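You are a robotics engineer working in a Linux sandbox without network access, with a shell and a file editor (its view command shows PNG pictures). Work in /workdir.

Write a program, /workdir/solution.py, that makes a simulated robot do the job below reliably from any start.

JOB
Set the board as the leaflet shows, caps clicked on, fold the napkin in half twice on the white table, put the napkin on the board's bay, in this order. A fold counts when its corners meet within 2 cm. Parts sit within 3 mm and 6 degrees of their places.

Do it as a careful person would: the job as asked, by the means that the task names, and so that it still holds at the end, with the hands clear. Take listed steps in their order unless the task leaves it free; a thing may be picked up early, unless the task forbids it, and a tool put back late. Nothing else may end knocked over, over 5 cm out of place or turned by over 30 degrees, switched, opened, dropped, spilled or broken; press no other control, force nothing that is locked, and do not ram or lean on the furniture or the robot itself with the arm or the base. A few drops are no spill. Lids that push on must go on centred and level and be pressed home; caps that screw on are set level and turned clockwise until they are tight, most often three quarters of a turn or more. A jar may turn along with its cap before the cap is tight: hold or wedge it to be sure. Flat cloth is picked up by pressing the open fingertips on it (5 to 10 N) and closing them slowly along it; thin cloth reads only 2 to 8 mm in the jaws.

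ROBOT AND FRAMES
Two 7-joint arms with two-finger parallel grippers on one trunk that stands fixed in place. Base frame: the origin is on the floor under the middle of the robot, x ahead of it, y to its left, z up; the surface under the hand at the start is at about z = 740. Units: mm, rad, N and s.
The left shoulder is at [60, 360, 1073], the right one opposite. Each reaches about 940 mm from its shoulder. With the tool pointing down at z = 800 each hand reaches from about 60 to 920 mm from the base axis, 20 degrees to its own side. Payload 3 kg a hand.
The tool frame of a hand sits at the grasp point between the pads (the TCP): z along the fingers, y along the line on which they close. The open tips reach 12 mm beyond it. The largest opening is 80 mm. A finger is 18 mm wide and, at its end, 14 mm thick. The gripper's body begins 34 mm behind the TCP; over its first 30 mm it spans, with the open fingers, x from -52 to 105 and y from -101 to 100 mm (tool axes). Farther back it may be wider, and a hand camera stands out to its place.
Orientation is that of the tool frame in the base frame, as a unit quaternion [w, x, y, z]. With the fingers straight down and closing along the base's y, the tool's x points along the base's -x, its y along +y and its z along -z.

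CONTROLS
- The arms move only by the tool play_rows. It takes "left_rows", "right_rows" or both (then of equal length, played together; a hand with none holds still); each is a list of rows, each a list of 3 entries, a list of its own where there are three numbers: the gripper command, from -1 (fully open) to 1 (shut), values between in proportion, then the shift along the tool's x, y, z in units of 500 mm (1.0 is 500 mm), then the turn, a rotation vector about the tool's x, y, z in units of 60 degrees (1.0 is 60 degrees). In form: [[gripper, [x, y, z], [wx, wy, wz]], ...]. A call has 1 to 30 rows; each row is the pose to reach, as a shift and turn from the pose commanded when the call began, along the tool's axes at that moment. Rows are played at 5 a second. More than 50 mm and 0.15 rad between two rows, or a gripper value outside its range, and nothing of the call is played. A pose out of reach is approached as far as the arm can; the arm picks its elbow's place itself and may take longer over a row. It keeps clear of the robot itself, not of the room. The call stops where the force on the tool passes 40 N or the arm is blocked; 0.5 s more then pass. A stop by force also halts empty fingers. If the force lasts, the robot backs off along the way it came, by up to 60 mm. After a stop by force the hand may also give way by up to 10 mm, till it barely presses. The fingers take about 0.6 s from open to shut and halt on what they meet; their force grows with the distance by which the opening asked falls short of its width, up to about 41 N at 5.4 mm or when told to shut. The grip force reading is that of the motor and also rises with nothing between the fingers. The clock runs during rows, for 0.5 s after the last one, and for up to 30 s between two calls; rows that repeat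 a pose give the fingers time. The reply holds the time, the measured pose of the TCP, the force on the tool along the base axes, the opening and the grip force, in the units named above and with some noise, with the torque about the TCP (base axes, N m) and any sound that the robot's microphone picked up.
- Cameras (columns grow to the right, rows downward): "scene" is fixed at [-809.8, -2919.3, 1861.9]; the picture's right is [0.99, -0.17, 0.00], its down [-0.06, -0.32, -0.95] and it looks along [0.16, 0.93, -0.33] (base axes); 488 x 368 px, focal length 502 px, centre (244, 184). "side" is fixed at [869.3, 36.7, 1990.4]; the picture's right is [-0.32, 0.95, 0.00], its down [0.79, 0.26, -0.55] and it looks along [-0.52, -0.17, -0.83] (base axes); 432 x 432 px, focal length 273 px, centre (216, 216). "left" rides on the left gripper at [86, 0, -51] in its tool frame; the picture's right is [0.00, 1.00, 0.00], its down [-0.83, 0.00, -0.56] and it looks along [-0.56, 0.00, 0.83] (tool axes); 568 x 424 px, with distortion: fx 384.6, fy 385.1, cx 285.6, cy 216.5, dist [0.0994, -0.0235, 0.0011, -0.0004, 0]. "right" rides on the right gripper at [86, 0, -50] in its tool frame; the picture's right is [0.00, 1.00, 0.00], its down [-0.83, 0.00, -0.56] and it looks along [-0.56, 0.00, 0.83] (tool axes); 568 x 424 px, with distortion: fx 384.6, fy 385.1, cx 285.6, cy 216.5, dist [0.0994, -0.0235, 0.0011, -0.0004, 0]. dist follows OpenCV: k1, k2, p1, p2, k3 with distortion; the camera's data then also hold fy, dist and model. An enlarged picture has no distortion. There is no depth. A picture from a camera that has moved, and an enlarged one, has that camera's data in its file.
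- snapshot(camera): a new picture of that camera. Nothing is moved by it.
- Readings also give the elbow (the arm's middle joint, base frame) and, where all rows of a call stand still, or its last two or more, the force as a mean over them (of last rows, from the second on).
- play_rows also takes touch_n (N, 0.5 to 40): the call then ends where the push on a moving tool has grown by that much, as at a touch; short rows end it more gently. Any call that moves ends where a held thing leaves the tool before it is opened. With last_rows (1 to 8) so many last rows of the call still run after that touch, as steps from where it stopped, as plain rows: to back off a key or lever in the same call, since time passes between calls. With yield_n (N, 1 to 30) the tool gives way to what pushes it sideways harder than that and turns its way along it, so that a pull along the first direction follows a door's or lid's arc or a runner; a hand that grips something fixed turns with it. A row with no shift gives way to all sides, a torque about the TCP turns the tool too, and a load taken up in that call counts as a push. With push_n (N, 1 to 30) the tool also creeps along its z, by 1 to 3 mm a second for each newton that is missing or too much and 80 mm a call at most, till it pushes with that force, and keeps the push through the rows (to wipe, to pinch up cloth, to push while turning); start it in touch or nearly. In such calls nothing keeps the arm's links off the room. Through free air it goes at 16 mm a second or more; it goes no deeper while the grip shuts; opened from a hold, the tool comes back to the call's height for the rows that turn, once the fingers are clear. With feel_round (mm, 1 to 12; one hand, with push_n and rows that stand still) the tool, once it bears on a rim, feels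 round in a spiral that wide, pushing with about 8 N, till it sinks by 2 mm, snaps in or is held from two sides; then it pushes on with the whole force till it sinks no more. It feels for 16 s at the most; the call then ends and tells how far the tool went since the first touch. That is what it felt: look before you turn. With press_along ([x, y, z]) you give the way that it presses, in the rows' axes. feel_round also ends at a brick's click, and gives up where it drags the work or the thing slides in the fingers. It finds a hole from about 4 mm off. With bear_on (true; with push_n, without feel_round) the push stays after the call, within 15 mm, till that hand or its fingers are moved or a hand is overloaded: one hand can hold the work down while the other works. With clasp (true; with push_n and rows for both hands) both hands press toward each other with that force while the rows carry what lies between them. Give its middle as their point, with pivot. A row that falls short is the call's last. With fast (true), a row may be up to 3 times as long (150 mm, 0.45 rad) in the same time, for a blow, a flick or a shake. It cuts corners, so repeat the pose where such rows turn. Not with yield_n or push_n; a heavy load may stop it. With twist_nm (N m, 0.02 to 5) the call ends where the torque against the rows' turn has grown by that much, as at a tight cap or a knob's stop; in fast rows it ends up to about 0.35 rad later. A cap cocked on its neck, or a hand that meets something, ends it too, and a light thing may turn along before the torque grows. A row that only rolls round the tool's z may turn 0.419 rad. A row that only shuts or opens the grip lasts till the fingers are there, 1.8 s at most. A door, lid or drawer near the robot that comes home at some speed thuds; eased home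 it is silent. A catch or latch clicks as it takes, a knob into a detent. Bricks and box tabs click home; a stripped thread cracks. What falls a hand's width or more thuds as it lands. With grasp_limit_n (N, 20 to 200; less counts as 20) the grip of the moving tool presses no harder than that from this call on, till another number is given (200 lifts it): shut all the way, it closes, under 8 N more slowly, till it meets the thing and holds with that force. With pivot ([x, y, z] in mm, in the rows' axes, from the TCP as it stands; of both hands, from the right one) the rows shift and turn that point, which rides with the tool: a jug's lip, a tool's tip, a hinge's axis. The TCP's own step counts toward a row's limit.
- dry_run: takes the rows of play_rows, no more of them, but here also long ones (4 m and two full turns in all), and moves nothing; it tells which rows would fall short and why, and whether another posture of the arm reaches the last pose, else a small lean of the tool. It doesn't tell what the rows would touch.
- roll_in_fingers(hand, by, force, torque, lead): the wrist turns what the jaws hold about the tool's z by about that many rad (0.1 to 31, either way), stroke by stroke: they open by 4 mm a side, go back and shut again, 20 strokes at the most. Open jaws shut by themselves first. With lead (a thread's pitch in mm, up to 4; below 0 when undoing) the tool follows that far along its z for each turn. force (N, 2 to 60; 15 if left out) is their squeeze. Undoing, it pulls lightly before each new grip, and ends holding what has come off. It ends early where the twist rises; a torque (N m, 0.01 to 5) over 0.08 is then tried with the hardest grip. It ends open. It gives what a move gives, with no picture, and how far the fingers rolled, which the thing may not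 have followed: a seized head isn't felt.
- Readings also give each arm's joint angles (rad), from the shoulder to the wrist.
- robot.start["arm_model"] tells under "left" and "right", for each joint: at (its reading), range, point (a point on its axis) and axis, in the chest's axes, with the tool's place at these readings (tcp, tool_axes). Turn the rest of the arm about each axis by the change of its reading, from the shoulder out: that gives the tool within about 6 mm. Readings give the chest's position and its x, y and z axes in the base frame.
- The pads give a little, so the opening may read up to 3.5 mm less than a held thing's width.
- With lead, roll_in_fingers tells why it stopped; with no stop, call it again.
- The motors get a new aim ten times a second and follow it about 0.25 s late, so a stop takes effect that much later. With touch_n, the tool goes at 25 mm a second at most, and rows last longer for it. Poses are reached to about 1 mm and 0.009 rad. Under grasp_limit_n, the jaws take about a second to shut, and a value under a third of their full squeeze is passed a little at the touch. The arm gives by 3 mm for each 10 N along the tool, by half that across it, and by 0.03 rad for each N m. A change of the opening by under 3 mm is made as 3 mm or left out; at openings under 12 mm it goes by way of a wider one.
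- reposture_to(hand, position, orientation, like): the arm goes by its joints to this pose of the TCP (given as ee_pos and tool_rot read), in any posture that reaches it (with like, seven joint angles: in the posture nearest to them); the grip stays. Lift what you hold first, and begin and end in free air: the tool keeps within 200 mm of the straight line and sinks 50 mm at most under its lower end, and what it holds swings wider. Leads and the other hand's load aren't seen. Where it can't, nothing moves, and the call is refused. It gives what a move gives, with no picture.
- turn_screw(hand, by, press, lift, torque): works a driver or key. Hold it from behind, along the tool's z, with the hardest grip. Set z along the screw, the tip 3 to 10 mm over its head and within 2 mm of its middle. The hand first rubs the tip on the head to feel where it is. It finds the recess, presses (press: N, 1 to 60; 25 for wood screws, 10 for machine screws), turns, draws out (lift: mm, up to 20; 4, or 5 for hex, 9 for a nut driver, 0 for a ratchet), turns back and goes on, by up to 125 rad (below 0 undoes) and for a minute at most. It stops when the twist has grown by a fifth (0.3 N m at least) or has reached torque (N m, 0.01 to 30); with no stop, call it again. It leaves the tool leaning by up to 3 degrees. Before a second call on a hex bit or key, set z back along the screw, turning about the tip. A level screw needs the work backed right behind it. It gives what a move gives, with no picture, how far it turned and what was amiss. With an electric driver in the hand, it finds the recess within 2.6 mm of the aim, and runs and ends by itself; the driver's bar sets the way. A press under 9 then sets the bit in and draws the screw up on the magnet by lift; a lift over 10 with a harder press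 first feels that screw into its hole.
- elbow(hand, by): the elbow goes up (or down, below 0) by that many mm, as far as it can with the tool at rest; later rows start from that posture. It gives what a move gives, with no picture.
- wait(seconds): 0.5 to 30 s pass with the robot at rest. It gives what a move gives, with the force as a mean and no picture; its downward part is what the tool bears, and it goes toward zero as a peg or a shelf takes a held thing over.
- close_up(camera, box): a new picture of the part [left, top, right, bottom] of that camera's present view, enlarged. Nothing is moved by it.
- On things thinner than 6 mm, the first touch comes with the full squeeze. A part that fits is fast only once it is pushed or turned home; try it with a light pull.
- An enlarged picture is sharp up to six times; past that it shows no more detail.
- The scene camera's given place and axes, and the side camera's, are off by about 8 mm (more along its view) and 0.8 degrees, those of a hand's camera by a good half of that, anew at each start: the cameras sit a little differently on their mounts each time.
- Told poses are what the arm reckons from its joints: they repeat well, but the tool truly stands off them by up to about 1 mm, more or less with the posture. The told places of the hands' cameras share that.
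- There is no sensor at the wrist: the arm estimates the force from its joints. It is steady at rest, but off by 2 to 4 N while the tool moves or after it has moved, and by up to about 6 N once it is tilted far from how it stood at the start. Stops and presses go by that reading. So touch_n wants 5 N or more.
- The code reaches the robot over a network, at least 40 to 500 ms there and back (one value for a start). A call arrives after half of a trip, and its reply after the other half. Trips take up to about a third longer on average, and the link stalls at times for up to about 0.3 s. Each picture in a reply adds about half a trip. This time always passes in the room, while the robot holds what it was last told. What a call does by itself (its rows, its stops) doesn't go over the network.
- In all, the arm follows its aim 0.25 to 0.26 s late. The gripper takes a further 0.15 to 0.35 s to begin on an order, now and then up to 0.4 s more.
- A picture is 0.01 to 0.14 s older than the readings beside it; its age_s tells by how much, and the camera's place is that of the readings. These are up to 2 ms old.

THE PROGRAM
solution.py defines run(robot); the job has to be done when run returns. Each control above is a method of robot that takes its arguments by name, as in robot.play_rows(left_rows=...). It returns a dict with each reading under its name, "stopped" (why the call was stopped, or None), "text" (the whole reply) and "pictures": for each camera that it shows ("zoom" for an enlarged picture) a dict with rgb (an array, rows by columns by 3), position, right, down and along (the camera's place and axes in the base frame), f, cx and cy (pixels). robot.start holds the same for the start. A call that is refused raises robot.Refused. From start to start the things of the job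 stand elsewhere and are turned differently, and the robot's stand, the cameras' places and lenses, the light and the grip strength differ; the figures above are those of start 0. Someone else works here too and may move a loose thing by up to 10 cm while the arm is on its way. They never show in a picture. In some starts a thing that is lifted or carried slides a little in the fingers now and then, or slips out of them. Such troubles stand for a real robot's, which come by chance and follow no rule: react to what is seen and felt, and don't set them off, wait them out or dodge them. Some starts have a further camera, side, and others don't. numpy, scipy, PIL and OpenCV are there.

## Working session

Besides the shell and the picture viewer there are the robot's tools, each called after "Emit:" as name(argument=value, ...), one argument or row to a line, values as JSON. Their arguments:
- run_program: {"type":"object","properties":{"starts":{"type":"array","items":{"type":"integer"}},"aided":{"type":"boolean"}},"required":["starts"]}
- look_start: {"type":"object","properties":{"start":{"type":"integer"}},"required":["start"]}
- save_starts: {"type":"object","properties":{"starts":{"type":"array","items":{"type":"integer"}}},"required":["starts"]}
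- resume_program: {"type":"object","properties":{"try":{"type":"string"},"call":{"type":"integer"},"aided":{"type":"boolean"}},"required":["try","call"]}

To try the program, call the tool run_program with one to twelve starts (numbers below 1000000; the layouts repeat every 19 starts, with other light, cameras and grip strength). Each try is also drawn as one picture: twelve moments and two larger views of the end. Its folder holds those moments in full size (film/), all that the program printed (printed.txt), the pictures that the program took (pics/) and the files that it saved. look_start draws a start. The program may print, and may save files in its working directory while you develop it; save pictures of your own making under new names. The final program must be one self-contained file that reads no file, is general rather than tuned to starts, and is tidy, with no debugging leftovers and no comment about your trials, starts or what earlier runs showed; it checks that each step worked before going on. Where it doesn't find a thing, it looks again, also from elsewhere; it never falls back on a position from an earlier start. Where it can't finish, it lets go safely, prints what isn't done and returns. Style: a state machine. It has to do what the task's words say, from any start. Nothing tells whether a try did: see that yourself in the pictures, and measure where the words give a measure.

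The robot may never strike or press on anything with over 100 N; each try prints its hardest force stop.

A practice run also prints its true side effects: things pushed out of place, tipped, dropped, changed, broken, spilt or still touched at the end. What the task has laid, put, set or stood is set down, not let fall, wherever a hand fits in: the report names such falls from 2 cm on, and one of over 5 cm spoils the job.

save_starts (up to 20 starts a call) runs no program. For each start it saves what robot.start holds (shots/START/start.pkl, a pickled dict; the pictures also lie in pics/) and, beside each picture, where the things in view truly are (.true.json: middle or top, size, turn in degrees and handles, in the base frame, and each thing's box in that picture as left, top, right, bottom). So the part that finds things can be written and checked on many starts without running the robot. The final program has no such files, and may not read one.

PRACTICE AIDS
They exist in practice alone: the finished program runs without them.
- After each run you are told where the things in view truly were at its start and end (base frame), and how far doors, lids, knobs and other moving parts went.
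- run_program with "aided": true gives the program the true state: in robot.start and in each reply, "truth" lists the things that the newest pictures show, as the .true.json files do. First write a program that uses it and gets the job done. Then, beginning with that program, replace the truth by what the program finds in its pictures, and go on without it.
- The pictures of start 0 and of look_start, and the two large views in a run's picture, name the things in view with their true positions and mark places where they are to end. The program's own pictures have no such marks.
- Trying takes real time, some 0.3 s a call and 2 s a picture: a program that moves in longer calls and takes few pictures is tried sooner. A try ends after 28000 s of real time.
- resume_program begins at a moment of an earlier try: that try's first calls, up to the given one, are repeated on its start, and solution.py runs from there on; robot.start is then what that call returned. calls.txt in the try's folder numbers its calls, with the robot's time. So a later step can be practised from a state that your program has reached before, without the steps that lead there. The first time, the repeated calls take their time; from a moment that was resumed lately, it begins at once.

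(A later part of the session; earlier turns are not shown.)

```bash
cd /workdir; cat src/00_head.py src/10_arms.py src/20_view.py
```

```text
"""Set a martini board as its leaflet shows, fold a napkin twice and lay it in the board's bay.

Lengths are in mm and angles in degrees, in the robot's base frame unless said otherwise.
"""
from collections import Counter
from dataclasses import dataclass
from functools import lru_cache

import cv2
import numpy as np
from scipy.optimize import least_squares
from scipy.spatial.transform import Rotation

TABLE = 740.0
UP = np.array([0.0, 0.0, 1.0])


def vec(*values):
    return np.array(values, float)


def norm(v):
    return np.linalg.norm(v, axis=-1)


def unit(v):
    return v / np.maximum(norm(v), 1e-9)[..., None]


def turn(axis, degrees):
    return Rotation.from_euler(axis, degrees, degrees=True).as_matrix()


def heading(v):
    return float(np.degrees(np.arctan2(v[1], v[0])))


def level(degrees):
    """The level unit vector with that heading."""
    return turn("z", degrees)[:, 0]


def circle(axis, radius):
    """Points on a circle round an axis through the origin."""
    return radius * np.array([level(angle)[:2] for angle in range(0, 360, 20)]) @ np.linalg.svd(axis[None])[2][1:]


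def grid(*axes):
    return np.stack(np.meshgrid(*axes, indexing="ij"), -1).reshape(-1, len(axes))


def span(reach, step):
    return np.arange(-reach, reach + step / 2, step)


class Failed(Exception):
    """A step did not work."""


# ---------------------------------------------------------------- the arms
#
# A pose is (x, y, z, yaw, tilt, roll) of the grasp point. With all angles zero the fingers point
# down and close along y, the camera towards the robot; a positive tilt lowers the camera.

HANDS = ("right", "left")
SHOULDERS = {"right": vec(60, -360, 1073), "left": vec(60, 360, 1073)}
YAW_RANGE = {"right": (-105, 190), "left": (-190, 105)}     # from the arm's own heading
PARKED = {"right": vec(420, -580, 1040, 0, 0, 0), "left": vec(420, 580, 1040, 0, 0, 0)}
DOWN = np.diag([-1.0, 1.0, -1.0])
CAMERA = vec(86, 0, -50)
CAMERA_SLANT = 34.0
OPEN = 80.0
STRETCH = (215.0, 712.0)


class Dropped(Failed):
    """What the hand held has left it."""


def pose_of(point, yaw=0.0, tilt=0.0, roll=0.0):
    return vec(*point, yaw, tilt, roll)


def axes_of(pose):
    return Rotation.from_euler("ZYX", [pose[3], -pose[4], pose[5]], degrees=True).as_matrix() @ DOWN


def shifted(pose, shift):
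    return pose + vec(*shift, 0, 0, 0)


def at_height(pose, z):
    return vec(*pose[:2], z, *pose[3:])


def other(hand):
    return HANDS[1 - HANDS.index(hand)]


def arm_heading(hand, point):
    return heading(point[:2] - SHOULDERS[hand][:2])


def stretch(hand, pose):
    """The distance from the shoulder to the wrist."""
    fingers = axes_of(pose)[:, 2]
    flange = pose[:3] - 207 * fingers - SHOULDERS[hand]
    along = flange @ fingers
    return float(np.hypot(along, norm(flange - along * fingers) - 88))


def strain(hand, pose, margin):
    """By how much the arm is stretched or folded too far, with a margin."""
    length = stretch(hand, pose)
    return max(0.0, length + margin - STRETCH[1], STRETCH[0] + margin - length)


def within_reach(hand, pose):
    """The pose, drawn back towards the shoulder as far as the arm's length demands."""
    return shifted(pose, -1.1 * max(0.0, stretch(hand, pose) - STRETCH[1]) * level(arm_heading(hand, pose)))


def camera_pose(point, height, yaw, tilt):
    """The pose in which the hand's camera looks at a point from that height over it."""
    eye = point + height * (UP - np.tan(np.radians(CAMERA_SLANT + tilt - 4)) * level(yaw))
    return pose_of(eye - axes_of(pose_of(eye, yaw, tilt)) @ CAMERA, yaw, tilt)


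def nearer_hand(point):
    return "left" if point[1] > 0 else "right"


def free_yaws(hand, point):
    return arm_heading(hand, point) + np.arange(*YAW_RANGE[hand], 5)


def in_steps(starts, paths, step, swing=7.5):
    """Cut paths of equally many poses into equally many rows; also tells each row's goal."""
    fine, goals, last = {hand: [] for hand in paths}, [], dict(starts)
    for i in range(len(next(iter(paths.values())))):
        changes = {hand: path[i] - last[hand] for hand, path in paths.items()}
        count = int(np.ceil(max(max(norm(c[:3]) / step, norm(c[3:]) / swing, 0.1) for c in changes.values())))
        for hand, change in changes.items():
            fine[hand] += [last[hand] + change * (k + 1) / count for k in range(count)]
            last[hand] = paths[hand][i]
        goals += [i] * count
    return fine, goals


class Arms:
    """The robot's controls in terms of poses."""

    def __init__(self, robot):
        self.robot = robot
        self.reading = robot.start
        self.yaws = {hand: 0.0 for hand in HANDS}
        self.openings = {hand: OPEN for hand in HANDS}
        self.clicked = False

    def pose(self, hand):
        w, x, y, z = self.reading[f"{hand}_tool_rot"]
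        axes = Rotation.from_quat([x, y, z, w]).as_matrix()
        yaw, pitch, roll = Rotation.from_matrix(axes @ DOWN).as_euler("ZYX", degrees=True)
        self.yaws[hand] += (yaw - self.yaws[hand] + 180) % 360 - 180
        return pose_of(self.reading[f"{hand}_ee_pos"], self.yaws[hand], -pitch, roll)

    def width(self, hand):
        return self.reading[f"{hand}_grip_width"]

    def squeeze(self, hand):
        return self.reading[f"{hand}_gripper_force"]

    def twist(self, hand):
        """How far the upper arm or the forearm is turned; they drift, and in the end run out of range."""
        joints = self.reading[f"{hand}_joint angles"]
        return max(abs(joints[2]), abs(joints[4]))

    def untwist(self, hand, pose):
        """Go to a pose by the joints, into the arm's plain posture."""
        x, y, z, w = Rotation.from_matrix(axes_of(pose)).as_quat().tolist()
        self.reading = self.robot.reposture_to(hand=hand, position=pose[:3].tolist(), orientation=[w, x, y, z],
                                               like=[0, -0.3, 0, 2.5, 0, 1, 0])
        self.yaws[hand] = pose[3]

    def rows(self, hand, poses, openings=None):
        now = self.pose(hand)
        axes = axes_of(now)
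        openings = [self.openings[hand]] * len(poses) if openings is None else openings
        return [[float(1 - 2 * opening / OPEN), (axes.T @ (pose[:3] - now[:3]) / 500).tolist(),
                 (Rotation.from_matrix(axes.T @ axes_of(pose)).as_rotvec() / np.radians(60)).tolist()]
                for pose, opening in zip(poses, openings)]

    def play(self, rows, **options):
        """Play rows for some hands; returns why they stopped, or an empty text."""
        self.reading = self.robot.play_rows(**{f"{hand}_rows": r for hand, r in rows.items()}, **options)
        self.clicked |= any(sound in str(self.reading.get("heard")) for sound in ("snap", "click"))
        return self.reading["stopped"] or ""

    def follow(self, paths, step=45.0, cloth=False, **options):
        """Move the hands through their lists of poses together; returns whether a touch ended it."""
        for _ in range(40):
            fine, goals = in_steps({hand: self.pose(hand) for hand in paths}, paths, step)
            count = min(len(goals), 24)
            stop = self.play({hand: self.rows(hand, poses[:count]) for hand, poses in fine.items()}, **options)
            if "left the tool" in stop:
                if not cloth:
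                    raise Dropped("it slipped out of the fingers")
                hand = next(iter(paths))
                count = int(np.argmin(norm(np.array(fine[hand][:count])[:, :3] - self.pose(hand)[:3]))) + 1
            elif "passed its limit" in stop or "blocked" in stop:
                raise Failed(f"the arm met something ({stop})")
            elif stop:
                return True
            elif "out of reach" in self.reading["text"]:
                for hand, poses in fine.items():
                    miss = self.pose(hand) - poses[count - 1]
                    if norm(miss[:3]) > 8 or norm(miss[3:]) > 5:
                        raise Failed(f"the {hand} hand cannot reach its goal")
            if count == len(goals):
                return False
            paths = {hand: path[goals[count]:] for hand, path in paths.items()}
        raise Failed("the move does not come to its end")

    def move(self, hand, *poses, **options):
        return self.follow({hand: poses}, **options)

    def grip(self, hands, *openings, **options):
        """Open or shut the fingers through the given openings, with the hands at rest."""
        hands = [hands] if isinstance(hands, str) else hands
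        rows = [[float(1 - 2 * opening / OPEN), [0, 0, 0], [0, 0, 0]] for opening in openings]
        self.openings.update({hand: openings[-1] for hand in hands})
        return self.play({hand: rows for hand in hands}, **options)

    def grip_pushing(self, hands, force, *openings):
        """The same while pushing down; it is taken up again where a jolt has stopped it."""
        for _ in range(4):
            if "passed its limit" not in self.grip(hands, *openings, push_n=force, grasp_limit_n=200):
                return

    def settle(self, hand):
        self.grip(hand, *[self.openings[hand]] * 2)

    def shift(self, hand, shift, **options):
        return self.move(hand, shifted(self.pose(hand), shift), **options)

    def can_follow(self, hand, poses):
        coarse = in_steps({hand: self.pose(hand)}, {hand: poses}, 400, 80)[0][hand]
        try:
            return "short" not in self.robot.dry_run(**{f"{hand}_rows": self.rows(hand, coarse)})["text"]
        except self.robot.Refused:
            return False

    def picture(self, hand):
        return self.robot.snapshot(camera=hand)["pictures"][hand]


# ---------------------------------------------------------------- pictures

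SHARP = 0.8     # the least blur, in pixels, with which edges are looked for


class View:
    """A hand camera's picture, with the camera's mounting error taken out.

    mount: shift along the camera's axes (mm), turn about them (mrad), focal error (per mille).
    """

    def __init__(self, picture, mount):
        self.picture = picture
        self.height, self.width = picture["rgb"].shape[:2]
        u, _, vt = np.linalg.svd(np.stack([picture[k] for k in ("right", "down", "along")], 1))
        self.told_axes = u @ vt
        self.remount(mount)

    @property
    def rgb(self):
        return np.float32(self.picture["rgb"])

    def remount(self, mount):
        p = self.picture
        self.eye = p["position"] + self.told_axes @ mount[:3]
        self.axes = self.told_axes @ Rotation.from_rotvec(mount[3:6] / 1000).as_matrix()
        self.focal = vec(p["f"], p.get("fy", p["f"])) * (1 + mount[6] / 1000)

    def project(self, points):
        local = (points - self.eye) @ self.axes
        depth = np.maximum(local[..., 2], 1.0)
        x, y = local[..., 0] / depth, local[..., 1] / depth
        if "dist" in self.picture:
            k1, k2, p1, p2, k3 = self.picture["dist"]
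            rr = np.minimum(x * x + y * y, 2.0)
            k = 1 + rr * (k1 + rr * (k2 + rr * k3))
            x, y = (x * k + 2 * p1 * x * y + p2 * (rr + 2 * x * x),
                    y * k + p1 * (rr + 2 * y * y) + 2 * p2 * x * y)
        return np.stack([x, y], -1) * self.focal + vec(self.picture["cx"], self.picture["cy"])

    def shows(self, pixels):
        """Which pixels lie inside the picture and clear of the open fingers."""
        u, v = pixels[..., 0], pixels[..., 1]
        inside = (u > 3) & (u < self.width - 4) & (v > 3) & (v < self.height - 4)
        x = (u - self.picture["cx"]) / self.focal[0]
        y = (v - self.picture["cy"]) / self.focal[1]
        return inside & ~((y > 0.27) & (abs(x) > 0.27))

    def scale(self, point):
        """Pixels per mm at a point."""
        return self.focal[0] / max((point - self.eye) @ self.axes[:, 2], 1.0)

    def normals(self, points, tangents):
        """Where points of a curve fall in the picture, and the curve's normals there."""
        pixels = self.project(points)
        along = unit(self.project(points + 0.2 * tangents) - pixels)
        return pixels, np.stack([along[..., 1], -along[..., 0]], -1)

    @lru_cache(maxsize=6)
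    def slopes(self, blur):
        """The picture's slopes along the columns and the rows."""
        soft = cv2.GaussianBlur(np.log(self.rgb + 30), (0, 0), blur)
        return [cv2.Sobel(soft, cv2.CV_32F, *d, scale=blur / 8) for d in ((1, 0), (0, 1))]

    @lru_cache(maxsize=4)
    def roughness(self, blur):
        """The size that a slope must have round each pixel to stand out from what is usual there."""
        usual, window = np.log(norm(np.dstack(self.slopes(blur))) + 1e-3), (2 * int(15 * blur) + 1,) * 2
        return 3 * np.exp(cv2.blur(cv2.blur(usual, window), window)) + 0.01

    @lru_cache(maxsize=4)
    def lines(self, reach):
        """For every 15 degrees of direction: the clearest fine edge within reach of each pixel, from 0 to 255."""
        du, dv = self.slopes(SHARP)
        around = cv2.getStructuringElement(cv2.MORPH_ELLIPSE, (2 * reach + 1,) * 2)
        maps = []
        for cos, sin, _ in (level(angle).tolist() for angle in range(0, 180, 15)):
            clear = np.maximum(norm(du * cos + dv * sin) - norm(du * sin - dv * cos), 0)
            end = np.int32(np.round(4 * vec(-sin, cos)))
            stroke = cv2.line(np.zeros((9, 9), np.float32), (4 + end).tolist(), (4 - end).tolist(), 1)
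            line = cv2.filter2D(clear / (clear + self.roughness(SHARP)), -1, stroke / stroke.sum())
            maps.append(cv2.dilate(np.uint8(255 * line.clip(0, 1)), around))
        return np.array(maps)

    def edge_strength(self, points, tangents, blur, relative=False):
        """How clear an edge runs along each point of a curve (0 to 1), and which points are in view.

        With relative, it is weighed against what is round it, so that a faint edge on a plain ground counts.
        """
        blur = round(1.25 ** round(np.log(max(blur, SHARP)) / np.log(1.25)), 1)
        pixels, normals = self.normals(points, tangents)
        du, dv = (sample(slope, pixels) for slope in self.slopes(blur))
        across = norm(du * normals[..., :1] + dv * normals[..., 1:])
        along = norm(du * normals[..., 1:] - dv * normals[..., :1])
        clear = np.maximum(across - along, 0)
        seen = self.shows(pixels)
        return seen * clear / (clear + (sample(self.roughness(blur), pixels) if relative else 0.1)), seen

    def edge_nearby(self, points, tangents, reach):
        """How clear an edge of a curve's direction is to be found within reach (pixels) of each of its points."""
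        pixels, normals = self.normals(points, tangents)
        direction = np.int32(np.round(np.degrees(np.arctan2(normals[..., 1], normals[..., 0])) / 15)) % 12
        u, v = np.moveaxis(np.int32(np.clip(pixels + 0.5, 0, (self.width - 1, self.height - 1))), -1, 0)
        return self.lines(reach)[direction, v, u] * self.shows(pixels) / 255

    def flat(self, image, xs, ys, z):
        """An image of this view laid on the level plane z (rows along x), and where it is valid."""
        strips = [self.project(grid(strip, ys, [z])).astype(np.float32) for strip in np.array_split(xs, 12)]
        pixels = np.concatenate(strips).reshape(len(xs), len(ys), 2)
        return sample(image, pixels), self.shows(pixels)


def sample(image, pixels):
    """The image's values at pixels given in an array of any shape."""
    flat = pixels.reshape(-1, 2).astype(np.float32)
    rows = np.resize(flat, (len(flat) // 1024 + 1, 1024, 2))
    values = cv2.remap(image, rows, None, cv2.INTER_LINEAR, borderMode=cv2.BORDER_REPLICATE)
    return values.reshape(-1, *image.shape[2:])[:len(flat)].reshape(pixels.shape[:-1] + image.shape[2:])
```

```bash
cd /workdir; cat src/40_parts.py; cat t42.py
```

```text
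# ---------------------------------------------------------------- the parts

# Colours after white balance: ranges of hue, saturation and value.
COLOURS = {
    "copper": [((3, 22), (0.54, 1), (0.04, 2))],
    "olive": [((62, 78), (0.42, 1), (0.08, 0.9))],
    "liquid": [((47, 66), (0.12, 0.36), (0.5, 1.3))],
    "green": [((80, 165), (0.2, 1), (0.08, 0.9))],
    "gold": [((34, 50), (0.5, 1), (0.12, 2)), ((36, 85), (0.15, 1), (1.1, 2.5))],
    "wood": [((17, 32), (0.3, 0.68), (0.15, 1.05))],
    "black": [((-60, 300), (0, 0.22), (0, 0.55))],
    "steel": [((170, 250), (0.1, 1), (0, 0.45))],
    "red": [((-25, 2), (0.25, 1), (0.06, 1.2))],
}


@dataclass
class Part:
    """A solid of revolution, measured from the middle of its foot."""
    name: str
    profile: list       # (radius, height) up its outside
    rings: list         # (radius, height) of the circles that show as edges
    patches: list       # (colour, height, radius) of discs that show that colour from above
    grip_height: float
    host: str = ""      # the part that takes it, if not a recess of the board
    seat_z: float = RECESS_FLOOR        # height of its foot when it is home
    depth: float = 8.5                  # how far it sinks into its seat
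    click_force: float = 0.0
    clear: bool = False
    least_match: float = 0.28           # below this, what a close picture shows is not the part
    skin: tuple = ()                    # more colours that it shows when it lies
    slants: tuple = (0.0,)              # by how much its axis rises when it lies

    @property
    def height(self):
        return self.profile[-1][1]

    @property
    def radius(self):
        return max(r for r, _ in self.profile)

    @property
    def grip_width(self):
        return 2 * self.radius_at(self.grip_height)

    @property
    def steady(self):
        """The lean from which it surely comes back to stand."""
        return 0.55 * np.degrees(np.arctan2(self.profile[0][0], 0.55 * self.height))

    def radius_at(self, height):
        radii, heights = np.transpose(self.profile)
        return np.interp(height, heights, radii, left=0, right=0)

    def resting(self, axis):
        """The place with that axis in which it touches the level 0, with its middle over the origin."""
        radii, heights = np.transpose(self.profile)
        rise = (radii * norm(axis[:2]) - (heights - self.height / 2) * axis[2]).max()
        return Place(rise * UP - self.height / 2 * axis, axis)

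    def resting_places(self, headings):
        lying = [turn("z", a) @ turn("y", -slant)[:, 0] for a in headings for slant in self.slants]
        return [self.resting(axis) for axis in [UP] + [-UP] * (self.height < 3 * self.radius) + lying]


@dataclass
class Place:
    """Where a part's foot is, and which way its top points."""
    foot: np.ndarray
    axis: np.ndarray

    def point(self, height):
        return self.foot + height * self.axis

    @property
    def upright(self):
        return self.axis[2] > 0.99


# In the leaflet's order.
PARTS = {part.name: part for part in [
    Part("cup", [(26, 0), (28, 42)], [(25.3, 0.5), (27.9, 42), (26.4, 42)], [("copper", 42, 24)], 26,
         slants=(2.7,)),
    Part("carafe", [(20.3, 0), (20.3, 47), (8.5, 67), (8.5, 88)], [(20.4, 2), (18.5, 45.5), (8.4, 88), (6.5, 88)],
         [("liquid", 44.5, 16)], 78, host="cup", seat_z=RECESS_FLOOR + 4, depth=38, clear=True),
    Part("stopper", [(5, 0), (6, 2), (6, 12), (11, 12.1), (11, 22), (9, 24)],
         [(5.3, 0.4), (11, 12.1), (11, 22), (9, 24)], [("wood", 23, 9)], 20,
         host="carafe", seat_z=RECESS_FLOOR + 81, depth=12, click_force=26, least_match=0.2,
         slants=(0.0, 26.3)),
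    Part("glass", [(27, 0), (27, 2), (3.5, 8), (3.5, 55), (19, 65), (29, 87), (29, 112)],
         [(28.7, 112.2), (27.5, 112.2), (26.8, 1)], [], 93, clear=True),
    Part("dish", [(21.6, 0), (21.6, 6), (24, 27)], [(23.9, 27), (20.6, 0.6)], [("olive", 20, 13)], 24,
         skin=("steel",), slants=(7.0,)),
    Part("atomiser", [(10.3, 0), (10.3, 58), (7.5, 58.1), (7.5, 67), (5, 67.1), (5, 77)],
         [(10.3, 0), (10.3, 14.4), (10.3, 46.4), (10.3, 57.4), (7.5, 58.1), (7.5, 65.9), (5, 75.9)],
         [("gold", 70, 4), ("green", 54, 10)], 49),
    Part("cap", [(10.4, 0), (10.4, 23), (9.4, 24)], [(8.2, 0), (10.4, 0.8), (10.4, 23.5), (9.4, 24.5)],
         [("gold", 22, 9)], 19, host="atomiser", seat_z=RECESS_FLOOR + 58, depth=19, click_force=15),
]}


def colour_mask(view, white, colour):
    hsv = cv2.cvtColor(np.float32(cv2.GaussianBlur(view.rgb, (0, 0), 0.8) / white), cv2.COLOR_RGB2HSV)
    hsv[..., 0] = (hsv[..., 0] + 60) % 360 - 60
    masks = [cv2.inRange(hsv, *map(tuple, np.float64(ranges).T)) for ranges in COLOURS[colour]]
    return np.float32(np.any(masks, 0))


def table_colour(views, board):
    """The colour in which a camera shows the white table round the board."""
    colours = []
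    for view in views:
        points, tangents, outline = board_edges(board, view.eye)
        pixels = view.project(to_base(board, (points + 14 * np.cross(tangents, UP))[outline]))
        colours.append(sample(view.rgb, pixels)[view.shows(pixels)])
    colours = np.concatenate(colours)
    return np.median(colours[colours[:, 1] >= np.median(colours[:, 1])], 0)


def contour(part, foot, axis, eye):
    """Points and tangents of the part's edges and outline as seen from eye, relative to its foot."""
    rise = (eye - foot) @ axis
    flat = eye - foot - rise * axis
    front = unit(flat + vec(1e-6, 2e-6, 0))
    side = np.cross(axis, front)
    points, tangents = [], []
    for radius, height in part.rings:
        angles = np.linspace(0, 2 * np.pi, int(20 + 1.5 * radius), endpoint=False)[:, None]
        outward = np.cos(angles) * front + np.sin(angles) * side
        points.append(radius * outward + height * axis)
        tangents.append(np.cross(axis, outward))
    for (r0, h0), (r1, h1) in zip(part.profile, part.profile[1:]):
        cosine = (r0 + (r1 - r0) / (h1 - h0) * (rise - h0)) / max(norm(flat), 1e-6)
        count = int((h1 - h0) * norm(flat) / norm(eye - foot) / (3 if part.clear else 2))
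        if abs(cosine) < 0.9 and count:
            for sign in (-1, 1):
                outward = cosine * front + sign * np.sqrt(1 - cosine ** 2) * side
                start, end = r0 * outward + h0 * axis, r1 * outward + h1 * axis
                points.append(start + (np.arange(count)[:, None] + 0.5) / count * (end - start))
                tangents.append(np.tile(unit(end - start), (count, 1)))
    points, tangents = np.concatenate(points), np.concatenate(tangents)
    if part.clear:
        return points, tangents
    rays = points[:, None] + unit(eye - foot - points)[:, None] * np.geomspace(1, 80, 24)[:, None]
    heights = rays @ axis
    hidden = (norm(rays - heights[..., None] * axis) < part.radius_at(heights) - 0.3).any(1)
    return points[~hidden], tangents[~hidden]


def match(view, part, foot, axis, shifts, blur):
    """How well the part's contour matches the picture for each shift of it; blur is in mm."""
    points, tangents = (a[::1 + len(a) // 400] for a in contour(part, foot, axis, view.eye))
    pixels_per_mm = view.scale(foot + axis * part.height / 2)
    strength, seen = view.edge_strength(foot + shifts[:, None] + points, tangents, blur * pixels_per_mm)
    return strength.sum(1) / np.maximum(seen.sum(1), 0.6 * len(points))


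def coverage(view, part, place, shifts=np.zeros((1, 3)), slack=0.0):
    """A stricter match, to tell a part from other things: it is high only if every piece of the contour shows.

    With slack, the place may be wrong by that much.
    """
    points, tangents = contour(part, place.foot, place.axis, view.eye)
    pixels, pixels_per_mm = view.project(place.foot + points), view.scale(place.point(part.height / 2))
    size = 0.2 * np.hypot(part.height, 2 * part.radius) * pixels_per_mm
    pieces = np.unique(np.round((pixels - pixels.mean(0)) / size), axis=0, return_inverse=True)[1].ravel()
    used = np.argsort(pieces, kind="stable")[::1 + len(points) // (60 if slack else 400)]
    members = np.float32(pieces[used, None] == np.unique(pieces[used]))
    curves = place.foot + shifts[:, None] + points[used], tangents[used]
    if slack:
        strength = view.edge_nearby(*curves, round(0.7 * slack * pixels_per_mm))
    else:
        strength, _ = view.edge_strength(*curves, 0.3 * pixels_per_mm, relative=True)
    weights = np.minimum(np.bincount(pieces), 6)[np.unique(pieces[used])]
    return np.exp(np.log(strength @ members / members.sum(0) + 0.02) @ weights / weights.sum()) - 0.02


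def fit_place(view, part, foot, axis=UP, reach=6.0, finest=0.1):
    """Slide the part's contour over the table to where it matches best. Returns the foot and the match."""
    while True:
        step = reach / 6
        shifts = grid(span(reach, step), span(reach, step), [0])
        scores = match(view, part, foot, axis, shifts, max(0.6 * step, 0.2))
        foot = foot + shifts[scores.argmax()]
        if step <= finest:
            return foot, float(scores.max())
        reach = 1.8 * step


def fit_pose(views, part, foot, axis, shifts, turns, pivot, doubt=0.02):
    """Move the part's contour to where it matches the pictures best.

    It may be shifted by about each of the vectors in shifts, and turned round pivot by about each of the
    rotation vectors in turns (degrees); doubt is the loss in match that going so far costs.
    Returns the foot, the axis and the match.
    """
    moves = np.array([[*shift, 0, 0, 0] for shift in shifts] + [[0, 0, 0, *np.radians(t)] for t in turns])
    noise = np.random.default_rng(0).standard_normal((14, 300, len(moves)))
    noise[:, 0] = 0
    mean, spread = np.zeros(len(moves)), np.eye(len(moves))

    def moved(amounts, points):
        change = np.atleast_2d(amounts @ moves)
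        turned = Rotation.from_rotvec(change[:, 3:]).as_matrix()
        return pivot + change[:, None, :3] + (points - pivot) @ turned.transpose(0, 2, 1), turned

    for draws in noise:
        trials = mean + draws @ spread.T
        (there,), (turned,) = moved(mean, foot[None])
        scores = 0.0
        for view in views:
            points, tangents = contour(part, there[0], turned @ axis, view.eye)
            placed, turnings = moved(trials, foot + points @ turned)
            pixels = view.project(placed)
            blur = min(6.0, 0.3 * np.median(norm(pixels - pixels[0])))
            strength, seen = view.edge_strength(placed, tangents @ turned @ turnings.transpose(0, 2, 1), blur)
            scores = scores + strength.sum(1) / max(seen[0].sum(), 0.3 * len(points)) / len(views)
        best = trials[np.argsort(doubt * (trials ** 2).sum(1) - scores)[:30]]
        spread = np.linalg.cholesky(0.7 * np.cov(best.T) + 0.3 * spread @ spread.T)
        mean = best.mean(0)
    (there,), (turned,) = moved(mean, foot[None])
    return there[0], turned @ axis, float(scores[0])


def disc(radius, step):
    offsets = grid(span(np.ceil(radius / step) * step, step), span(np.ceil(radius / step) * step, step))
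    inside = np.float32(norm(offsets) <= radius)
    side = int(np.sqrt(len(inside)))
    return inside.reshape(side, side) / inside.sum()


def likeness(view, white, part, xs, ys, z):
    """For each place on a grid: how much a part standing there at height z agrees with the picture's colours."""
    step = xs[1] - xs[0]
    if not part.patches:
        radius, height = np.mean(part.rings[:2], 0)
        shade = np.log(view.rgb[..., 1] + 10)
        width = 2 * int(max(2, 1.5 * view.focal[0] / (view.eye[2] - z - height))) + 1
        lines = cv2.morphologyEx(shade, cv2.MORPH_BLACKHAT, np.ones((width, width)))
        lines, valid = view.flat(cv2.dilate(np.tanh(5 * lines), np.ones((3, 3))), xs, ys, z + height)
        angles = np.linspace(0, 2 * np.pi, 200)
        half = int(radius / step) + 2
        ring = np.zeros((2 * half + 1, 2 * half + 1), np.float32)
        ring[tuple(np.int32(np.round(half + radius / step * vec(np.cos(angles), np.sin(angles)))))] = 1
        lines = lines * valid
        return cv2.filter2D(lines, -1, ring / ring.sum()) - cv2.filter2D(lines, -1, disc(radius + 10, step))
    score = 1.0
    for (colour, height, radius), least in zip(part.patches, (0, 0.1)):
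        mask, valid = view.flat(colour_mask(view, white, colour), xs, ys, z + height)
        mask = mask * valid
        share = cv2.filter2D(mask, -1, disc(radius, step))
        around = cv2.filter2D(mask, -1, disc(2 * part.radius + 20, step))
        score = score * np.maximum(share - around, least)
    return score ** (1 / len(part.patches))


def sightings(view, white, part, xs, ys, z=TABLE):
    """Likely places of a standing part in one picture, as (score, foot)."""
    scores = cv2.GaussianBlur(np.float32(likeness(view, white, part, xs, ys, z)), (0, 0), 0.7)
    found = []
    while len(found) < 5 and scores.max() > 0.12:
        i, j = np.unravel_index(scores.argmax(), scores.shape)
        foot, fit = fit_place(view, part, vec(xs[i], ys[j], z), reach=9.0, finest=0.5)
        found.append((float(scores[i, j]) * fit, foot))
        cv2.circle(scores, (int(j), int(i)), 8, 0, -1)
    return found


def tint(views, white, part, spots):
    """How much of its own colours the pictures show of a part that stands or lies on these spots (0 to 1)."""
    if not part.patches:
        return np.ones(len(spots))
    discs = [(min(part.radius, part.height / 2), max(part.radius, part.height / 2))]
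    discs += [(height, part.radius) for _, height, _ in part.patches]
    shares = []
    for view in views:
        colours = [colour for colour, _, _ in part.patches] + list(part.skin)
        mask = np.max([colour_mask(view, white, colour) for colour in colours], 0)
        if "wood" in colours:
            yellow = np.maximum(view.rgb @ np.float32(vec(0, 1, -1) / white), 0)
            mask = mask * (cv2.blur(yellow, (5, 5)) > 1.4 * cv2.blur(yellow, (121, 121)))
        sizes = [2 + 2 * int(0.7 * radius * view.scale(spots.mean(0))) for _, radius in discs]
        shares.append([sample(cv2.blur(mask, (size, size)), view.project(spots + height * UP))
                       for size, (height, _) in zip(sizes, discs)])
    return np.minimum(5 * np.min(shares, 0).max(0), 1)


def settled(part, place, board):
    """The place as it must be if the part rests freely on the table or the board; None if it does not."""
    middle = place.point(part.height / 2)
    rest = max(part.resting_places([heading(place.axis)]), key=lambda rest: rest.axis @ place.axis)
    rest = Place(rest.foot + vec(*middle[:2], ground(board, middle)), rest.axis)
    alike = rest.axis @ place.axis > (0.99 if part.height > 25 else 0.97)
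    return rest if alike and norm(rest.point(part.height / 2) - middle) < 4 else None


def right_way_round(view, cap, place):
    """Evidence that the cap points as believed: its shut end looks plain, its mouth does not."""
    mouth_shows = (view.eye - place.foot) @ place.axis < 0
    end = place.point(0 if mouth_shows else cap.height)
    offsets = np.concatenate([circle(place.axis, radius) for radius in (2, 4, 6, 8, 8.7)])
    shade = sample(np.log(view.rgb[..., :2].sum(2) + 20), view.project(end + offsets))
    low, high = np.percentile(shade - offsets @ np.linalg.lstsq(offsets, shade, rcond=1e-6)[0], (10, 85))
    return min(high - low - 0.38, 0.3) * (1 if mouth_shows else -1)


def scan(views, white, part, board, near, reach):
    """Likely places of a part that may stand or lie anywhere near a point, as (match, place), best first."""
    step = max(2.5, part.radius / 5)
    spots = vec(*near[:2], 0) + grid(span(reach, step), span(reach, step), [0])
    spots[:, 2] = ground(board, spots)
    tints = tint(views, white, part, spots) * (in_board_axes(board, spots) > TABLE_CORNER - part.radius / 2).all(1)
    tints[norm(spots - on_board(board, *RECESSES["atomiser"][:2])) < 12] = 0    # that hole looks like a small part
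    spots, tints = spots[tints > 0.3], tints[tints > 0.3]
    rough = []
    for tile in np.unique(spots[:, :2] // 70, axis=0):
        inside = (spots[:, :2] // 70 == tile).all(1)
        middle = spots[inside].mean(0)
        for rest in part.resting_places(range(0, 360, 10 if part.height > 80 else 15)):
            place, shifts = Place(middle + rest.foot, rest.axis), spots[inside] - middle
            scores = tints[inside] * np.mean([coverage(v, part, place, shifts, step) for v in views], 0)
            rough.append((scores.max(), Place(spots[inside][scores.argmax()] + rest.foot, rest.axis)))
    rough.sort(key=lambda guess: -guess[0])
    tried, found = [], []
    for _, place in rough:
        middle = place.point(part.height / 2)
        if len(tried) < 14 and not any(norm(middle - m) < part.radius and place.axis @ a > 0.8 for m, a in tried):
            tried.append((middle, place.axis))
            turns = np.linalg.svd(place.axis[None])[2][1:] * 8
            foot, axis, _ = fit_pose(views, part, place.foot, place.axis, np.eye(3) * 3, turns, middle, 0.004)
            score = np.mean([coverage(view, part, Place(foot, axis)) for view in views])
            rest = settled(part, Place(foot, axis), board)
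            found.append((score, rest) if rest else (0.8 * score, Place(foot, axis)))
    return sorted(found, key=lambda guess: -guess[0])


from pz import *
P=pics('047_start1024'); B,M,W=calib(P,vec(515,-210,0)); part=PARTS['cup']; ims=[]
for i in (20,24,25,38,39):
    v=View(P[i],M[P[i]['cam']]); now=hand_pose(P[i]); foot=now[:3]-26*UP
    side=axes_of(now)[:,1]; ahead=np.cross(side,UP)
    pts=contour(part,foot,UP,v.eye)[0]; seen=v.shows(v.project(foot+pts))
    r=[fit_pose([v],part,foot,UP,[a*ahead,0.8*side,a*UP],[s*side,0.6*ahead],now[:3]) for a,s in ((0.25,0.15),(2,4))]
    print(i,now,seen.sum(),len(pts),[(f-foot,np.degrees(a@ahead).round(1),round(s,2)) for f,a,s in r])
    ims.append(dots(dots(canvas(v,1),v,foot+pts),v,r[1][0]+contour(part,r[1][0],r[1][1],v.eye)[0],(0,0,255))[212:])
sheet(ims,2,s=1.2)
```

```bash
cd /workdir; cat src/70_work.py src/90_job.py; cat pz.py; ls runs | tail -30
```

```text
# ---------------------------------------------------------------- the workplace

class Workplace:
    """What is known of the table, and the states that find it out. A state returns the next state."""

    def __init__(self, robot):
        self.arms = Arms(robot)
        self.mounts = {hand: np.zeros(7) for hand in HANDS}
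        self.whites = {}
        self.board = None
        self.surveyed = False
        self.overviews = []     # the hands and their views from which the things on the table are found
        self.fixed = []         # what stands about and is no part of the job
        self.places = {}        # where each part is known to be
        self.lost = {}          # where each missing part was last
        self.home = []          # the parts that are in their places
        self.napkin = None
        self.tries = Counter()

    def seat_of(self, part):
        """Where the part belongs."""
        if not part.host:
            return Place(on_board(self.board, *RECESSES[part.name][:2], part.seat_z), UP)
        foot = self.seat_of(PARTS[part.host]).foot
        if part.host in self.home:
            foot = foot + (self.places[part.host].foot - foot) * (1.0 if part.click_force else 0.5)
        return Place(vec(*foot[:2], part.seat_z), UP)

    def obstacles(self, without=None, seated=()):
        """All that is in the way, or will be once some more parts are seated."""
        found = [Obstacle(vec(0, 0), TABLE, radius=5000, caution=0.5)] + self.fixed
        if self.board is not None:
            found += board_obstacles(self.board)
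        if self.napkin:
            found.append(Obstacle(self.napkin.middle, TABLE + 35, self.napkin.size / 2, self.napkin.angle))
        for name, place in (self.places | {part.name: self.seat_of(part) for part in seated}).items():
            if name != without:
                found += part_obstacles(PARTS[name], place)
        return found + [Obstacle(point, BOARD_TOP + PARTS[name].height, radius=130)
                        for name, point in self.lost.items() if name != without and name not in self.places]

    def park(self, hand):
        arms, goal = self.arms, PARKED[hand]
        if norm(arms.pose(hand)[:2] - goal[:2]) > 30:
            way = route(hand, arms.pose(hand), goal, hand_points(OPEN), self.obstacles(), 0)
            way = [within_reach(hand, pose) for pose in way]
            if arms.twist(hand) < 1.4 or arms.can_follow(hand, way):
                arms.move(hand, *way)
            else:
                heights = [at_height(arms.pose(hand), z) for z in np.arange(goal[2], TABLE + 190, -25)]
                arms.move(hand, next((pose for pose in heights if arms.can_follow(hand, [pose])), heights[-1]))
                arms.untwist(hand, goal)
        if arms.twist(hand) > 0.7:
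            arms.untwist(hand, goal)

    def make_room(self, hand):
        """Get the other hand out of the way, and this arm out of a twisted posture."""
        self.park(other(hand))
        if self.arms.twist(hand) > 1.4:
            self.park(hand)

    def travel(self, hand, goal):
        """Take the empty hand up as far as need be, across, and down to the goal."""
        self.make_room(hand)
        self.arms.openings[hand] = OPEN
        way = route(hand, self.arms.pose(hand), goal, hand_points(OPEN), self.obstacles(), 0)
        self.arms.move(hand, *[within_reach(hand, pose) for pose in way + [goal]])

    def view(self, hand):
        return View(self.arms.picture(hand), self.mounts[hand])

    def look_from(self, hand, pose):
        self.travel(hand, pose)
        self.arms.settle(hand)
        return self.view(hand)

    def look(self, hand, point, height, yaw=0.0, tilt=-25):
        """A picture of a point of the table from that height, with the nearest tilt that the arm can reach."""
        poses = [camera_pose(vec(*point[:2], TABLE), height, yaw, angle) for angle in range(-25, 26, 5)]
        return self.look_from(hand, min(poses, key=lambda pose: strain(hand, pose, 30) + abs(pose[4] - tilt) / 100))

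    def find_board(self):
        arms = self.arms
        for hand in HANDS:
            arms.move(hand, at_height(arms.pose(hand), max(arms.pose(hand)[2], 1060)))
        arms.follow({hand: [at_height(PARKED[hand], 1080)] for hand in HANDS})
        self.overviews = []
        for points in ([(450, -150), (690, -100)], [(450, 200), (690, 200)], [(450, -450), (690, -450)]):
            for point in points:
                self.overviews.append((nearer_hand(point), self.look(nearer_hand(point), point, 440)))
            views = [view for _, view in self.overviews]
            rough, score = search_board(views)
            if score > 0.35 and fit_mount(views[-2:], rough)[2] > 0.5:
                self.board = rough
                return self.calibrate
        raise Failed("the board is not to be seen")

    def calibrate(self):
        """Find how each hand's camera sits, from pictures of the board taken from all round."""
        for hand, side in (("left", 1), ("right", -1)):
            middle = on_board(self.board, -30, 40 * side, TABLE + 190)
            views = [self.look(hand, on_board(self.board, -60, 30 * side), 380)]
            for angle in (-130, -40, 50):
                views.append(self.look_from(hand, pose_of(middle, arm_heading(hand, middle) + side * angle)))
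            views.append(self.look(hand, on_board(self.board, 70, 0), 290))
            board, mount, share = fit_mount(views, self.board)
            if share < 0.55:
                raise Failed(f"the {hand} camera does not agree with the board")
            self.board, self.mounts[hand] = board, mount
            self.whites[hand] = table_colour(views, board)
            self.overviews += [(hand, view) for view in views]
        for hand, view in self.overviews:
            view.remount(self.mounts[hand])
        return self.survey

    def search_area(self):
        return self.board[0] + np.arange(-230, 400, 1.5), self.board[1] + np.arange(-255, 640, 1.5)

    def survey(self):
        """Find the loose parts and what else stands on the table."""
        hands, views = [], []
        for name in self.home:
            self.places[name] = self.seat_of(PARTS[name])
        rounds = [[("right", -70, -120), ("right", 160, -120), ("right", 190, 60),
                   ("left", 180, 220), ("left", 160, 440), ("left", -70, 320)],
                  [("left", 60, 330), ("left", 280, 330), ("left", -100, 500), ("left", 250, 560),
                   ("right", 40, -220), ("right", 280, -200), ("right", -160, -220)]]
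        for stops, height in zip(rounds, (420, 370)):
            for hand, x, y in stops:
                hands.append(hand)
                views.append(self.look(hand, on_board(self.board, x, y), height))
                self.overviews.append((hand, views[-1]))
            if all([self.spot(part) for part in PARTS.values() if part.name not in self.home]):
                break
        whites = [self.whites[hand] for hand in hands]
        xs, ys = self.search_area()
        foot, spare = leaflet_foot(views, self.board), 6
        if foot is None:
            farthest = [p.foot[0] + 45 for p in self.places.values() if abs(p.foot[1] - self.board[1] - 25) < 200]
            foot, spare = vec(max([self.board[0] + 200, *farthest]), self.board[1] + 55, 0), 55
        bottles = Obstacle(on_board(self.board, 0, -800), TABLE + 108, (600, 490), self.board[2])
        neighbour = leaflet_obstacle(vec(*on_board(self.board, 295, -520)[:2], 0), 5)
        self.fixed = [leaflet_obstacle(foot, spare), neighbour, bottles]
        self.fixed += coloured_obstacles(views, whites, "green", xs, ys, TABLE + 35, 3000)
        self.fixed += coloured_obstacles(views, whites, "black", xs[xs > self.board[0] - 190],
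                                         ys[ys > self.board[1] + 110], TABLE + 12, 2000)
        self.surveyed = True
        return self.choose

    def spot(self, part):
        """Note where a loose part stands: where a picture shows its colours and most pictures its contour."""
        hints, found = [], []
        for hand, view in self.overviews:
            if view.eye[2] > TABLE + 330:
                hints += [(score, foot) for score, foot in sightings(view, self.whites[hand], part, *self.search_area())
                          if (abs(in_board_axes(self.board, foot)) > BOARD_HALF + 5).any()
                          and not self.taken(view, part, Place(foot, UP))]
        for score, foot in sorted(hints, key=lambda hint: -hint[0]):
            if len(found) < 8 and all(norm(foot - known) > 8 for _, known in found):
                ends = np.array([foot, foot + part.height * UP])
                fits = sorted((fit_place(view, part, foot, reach=3.6, finest=0.6)[1] for _, view in self.overviews
                               if view.shows(view.project(ends)).all()), reverse=True)
                found.append((np.sqrt(score) * np.mean(fits[:max(2, int(0.6 * len(fits)))] or 0), foot))
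        score, foot = max(found, key=lambda guess: guess[0], default=(0, None))
        if score > (0.1 if part.clear else 0.18):
            self.places[part.name] = Place(foot, UP)
        return part.name in self.places

    def taken(self, view, part, place):
        """Whether what shows at that place is the atomiser's gilt top rather than the cap."""
        if part.name != "cap" or "atomiser" not in self.places:
            return False
        top = self.places["atomiser"].point(68)
        return norm(view.project(place.point(part.height / 2)) - view.project(top)) < 16 * view.scale(top)

    def lose(self, part, near):
        self.places.pop(part.name, None)
        self.lost[part.name] = near


# ---------------------------------------------------------------- the job

class Job(Setting, Folding):
    """The state machine."""

    def __init__(self, robot):
        super().__init__(robot)
        self.slipped = False    # whether the last trouble was that a part left the fingers
        self.stuck = False      # whether the troubles have become too many to go on

    def run(self):
        state = self.find_board
        while state:
            try:
                state = state()
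            except Exception as trouble:
                print(f"{state.__name__}: {trouble}")
                self.tries["trouble"] += 1
                self.tries[str(trouble)] += 1
                self.stuck |= self.tries["trouble"] > 20 or self.tries[str(trouble)] > 5
                self.slipped = isinstance(trouble, Dropped)
                state = self.recover if self.tries["trouble"] < 25 else self.report

    def recover(self):
        """After a trouble: get rid of what is held, rise, and take the job up again where it stands."""
        arms = self.arms
        if self.held is not None:
            hand = self.plan.hand
            if not self.slipped and arms.width(hand) > 4:
                return self.put_back
            self.lose(self.part, in_base_axes(self.held, arms.pose(hand)).foot)
            self.held = None
        for hand in HANDS:
            pose = arms.pose(hand)
            if stretch(hand, pose) > STRETCH[1] + 3:
                arms.shift(hand, 30 * UP - 30 * level(arm_heading(hand, pose)))
            if pose[2] < TABLE + 170:
                arms.grip(hand, *[min(OPEN, max(arms.openings[hand], arms.width(hand) + 12))] * 2)
                arms.move(hand, within_reach(hand, shifted(arms.pose(hand), 60 * UP)), step=12)
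        if self.stuck:
            return self.finish
        return self.look_at_napkin if self.napkin and "napkin" not in self.home else self.choose

    def finish(self):
        for hand in HANDS:
            self.arms.openings[hand] = OPEN
            self.park(hand)
        return self.report

    def report(self):
        undone = [name for name in [*PARTS, "napkin"] if name not in self.home]
        print(f"Not done: {', '.join(undone)}." if undone else "The board is set and the napkin lies in its bay.")


def run(robot):
    Job(robot).run()
# pictures of a final run: python pz.py RUN cols scale i0 i1 (indices into the hand pictures)
from sn import *
import json, os
def pics(run):
    out=[]
    for f in sorted(glob.glob(f'runs/{run}/pics/*.json')):
        b=os.path.basename(f)[:-5]
        if b.startswith('000') or 'true' in b: continue
        p={k:(np.array(v) if isinstance(v,list) and k!='dist' else v) for k,v in json.load(open(f)).items()}
        p['rgb']=cv2.imread(f[:-5]+'.png')[...,::-1].copy(); p['cam']=b[4:]; p['n']=b[:3]; out.append(p)
    return out
def calib(P,B):
    M={};W={}
    for hand,sl in (('left',slice(2,7)),('right',slice(7,12))):
        V=[View(p,np.zeros(7)) for p in P[sl]]; B,M[hand],sh=fit_mount(V,B); W[hand]=table_colour(V,B)
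    return B,M,W
if __name__=='__main__':
    P=pics(sys.argv[1]); idx=list(range(len(P)))[int(sys.argv[4]):int(sys.argv[5]) or None]
    sheet([label(P[i]['rgb'].copy(),'%d %s'%(i,P[i]['cam'])) for i in idx],int(sys.argv[2]),s=float(sys.argv[3]))
def hand_pose(p):
    A=np.stack([p[k] for k in ('right','down','along')],1); T=np.array([[0,1,0],[-.829,0,-.559],[-.559,0,.829]]).T
    u,_,vt=np.linalg.svd(A@np.linalg.inv(T)); R=u@vt; y,pi,r=Rotation.from_matrix(R@DOWN).as_euler('ZYX',degrees=True)
    return pose_of(p['position']-R@vec(86,0,-50.5),y,-pi,r)
045_start890
045_start891
045_start893
045_start898
045_start899
046_start912
046_start913
046_start914
046_start915
046_start917
046_start919
046_start920
046_start921
046_start924
046_start926
046_start928
046_start930
047_start1008
047_start1010
047_start1011
047_start1013
047_start1015
047_start1016
047_start1017
047_start1018
047_start1020
047_start1022
047_start1023
047_start1024
x022_start253
```

```bash
cd /workdir; python t42.py; cat runs/047_start1024/printed.txt; cat runs/047_start1015/printed.txt; cat sn.py | head -60
```

```text
20 [ 481.8 -201.1  805.4  -48.1    0.4    0. ] 49 157 [(array([ 0.3,  0.3, -0.1]), np.float64(-0.0), 0.43), (array([ 0.6, -0.3, -1.4]), np.float64(0.8), 0.42)]
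24 [ 641.1 -273.   815.4    8.8    0.3   -0. ] 15 163 [(array([-0.1,  0.7, -0. ]), np.float64(0.0), 0.16), (array([ 0.2,  0.6, -0.3]), np.float64(-0.3), 0.16)]
25 [ 481.  -199.2  808.5   20.3   -0.4    0.4] 14 163 [(array([-0.2,  0.4, -0. ]), np.float64(-0.0), 0.14), (array([ 0.1,  0.7, -0.5]), np.float64(-0.2), 0.16)]
38 [ 642.5 -272.8  815.7    8.2    0.4   -0. ] 15 163 [(array([-0.,  0.,  0.]), np.float64(0.0), 0.07), (array([-1.3,  0.2, -0.5]), np.float64(0.5), 0.16)]
39 [ 519.9 -215.3  807.5   12.4    0.2   -0. ] 15 163 [(array([-0. , -0. , -0.1]), np.float64(-0.0), 0.05), (array([-0.9,  0. , -0.6]), np.float64(-0.2), 0.15)]
align: the cup has turned in the fingers
align: the cup has turned in the fingers
carry: it slipped out of the fingers
align: the cup has turned in the fingers
carry: it slipped out of the fingers
The board is set and the napkin lies in its bay.
set_down: the glass does not go into its place
The board is set and the napkin lies in its bay.
# helpers for looking at snapshots of the real program
import pickle, glob, numpy as np, cv2, sys
from core import *
np.set_printoptions(suppress=True, precision=1, linewidth=220)
def snap(run, n):
    d = glob.glob(f'runs/{run}*')[0] if '_start' not in run else f'runs/{run}'
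    return pickle.load(open(f'{d}/snap{n:03d}.pkl', 'rb'))
def pic(o): return o['pictures'].get(o['cam']) or o['pictures']['zoom']
def view_of(o, mount=None): return View(pic(o), o['job']['mounts'][o['cam']] if mount is None else mount)
def dots(img, view, pts, col=(0,255,0), s=1):
    for p in view.project(pts):
        if abs(p).max() < 1e4: cv2.circle(img, (int((p[0]+.5)*s*16-8), int((p[1]+.5)*s*16-8)), 12, col, -1, cv2.LINE_AA, 4)
    return img
def canvas(view, s=1): return cv2.resize(np.uint8(view.rgb), None, fx=s, fy=s, interpolation=cv2.INTER_CUBIC)
def sheet(imgs, cols, out='v/a.png', s=1):
    h = max(i.shape[0] for i in imgs); w = max(i.shape[1] for i in imgs)
    rows = -(-len(imgs)//cols); S = np.zeros((rows*h, cols*w, 3), np.uint8)
    for k, i in enumerate(imgs): S[k//cols*h:k//cols*h+i.shape[0], k%cols*w:k%cols*w+i.shape[1]] = i
    if s != 1: S = cv2.resize(S, None, fx=s, fy=s, interpolation=cv2.INTER_AREA)
    cv2.imwrite(out, S[..., ::-1])
def label(img, t): cv2.putText(img, str(t), (4, 18), 0, 0.6, (255, 255, 0), 2); cv2.putText(img, str(t), (4, 18), 0, 0.6, (0, 0, 0), 1); return img
if __name__ == '__main__':
    run, cols, s = sys.argv[1], int(sys.argv[2]), float(sys.argv[3])
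    sheet([label(pic(snap(run, int(n)))['rgb'].copy(), n) for n in sys.argv[4:]], cols, s=s)
```

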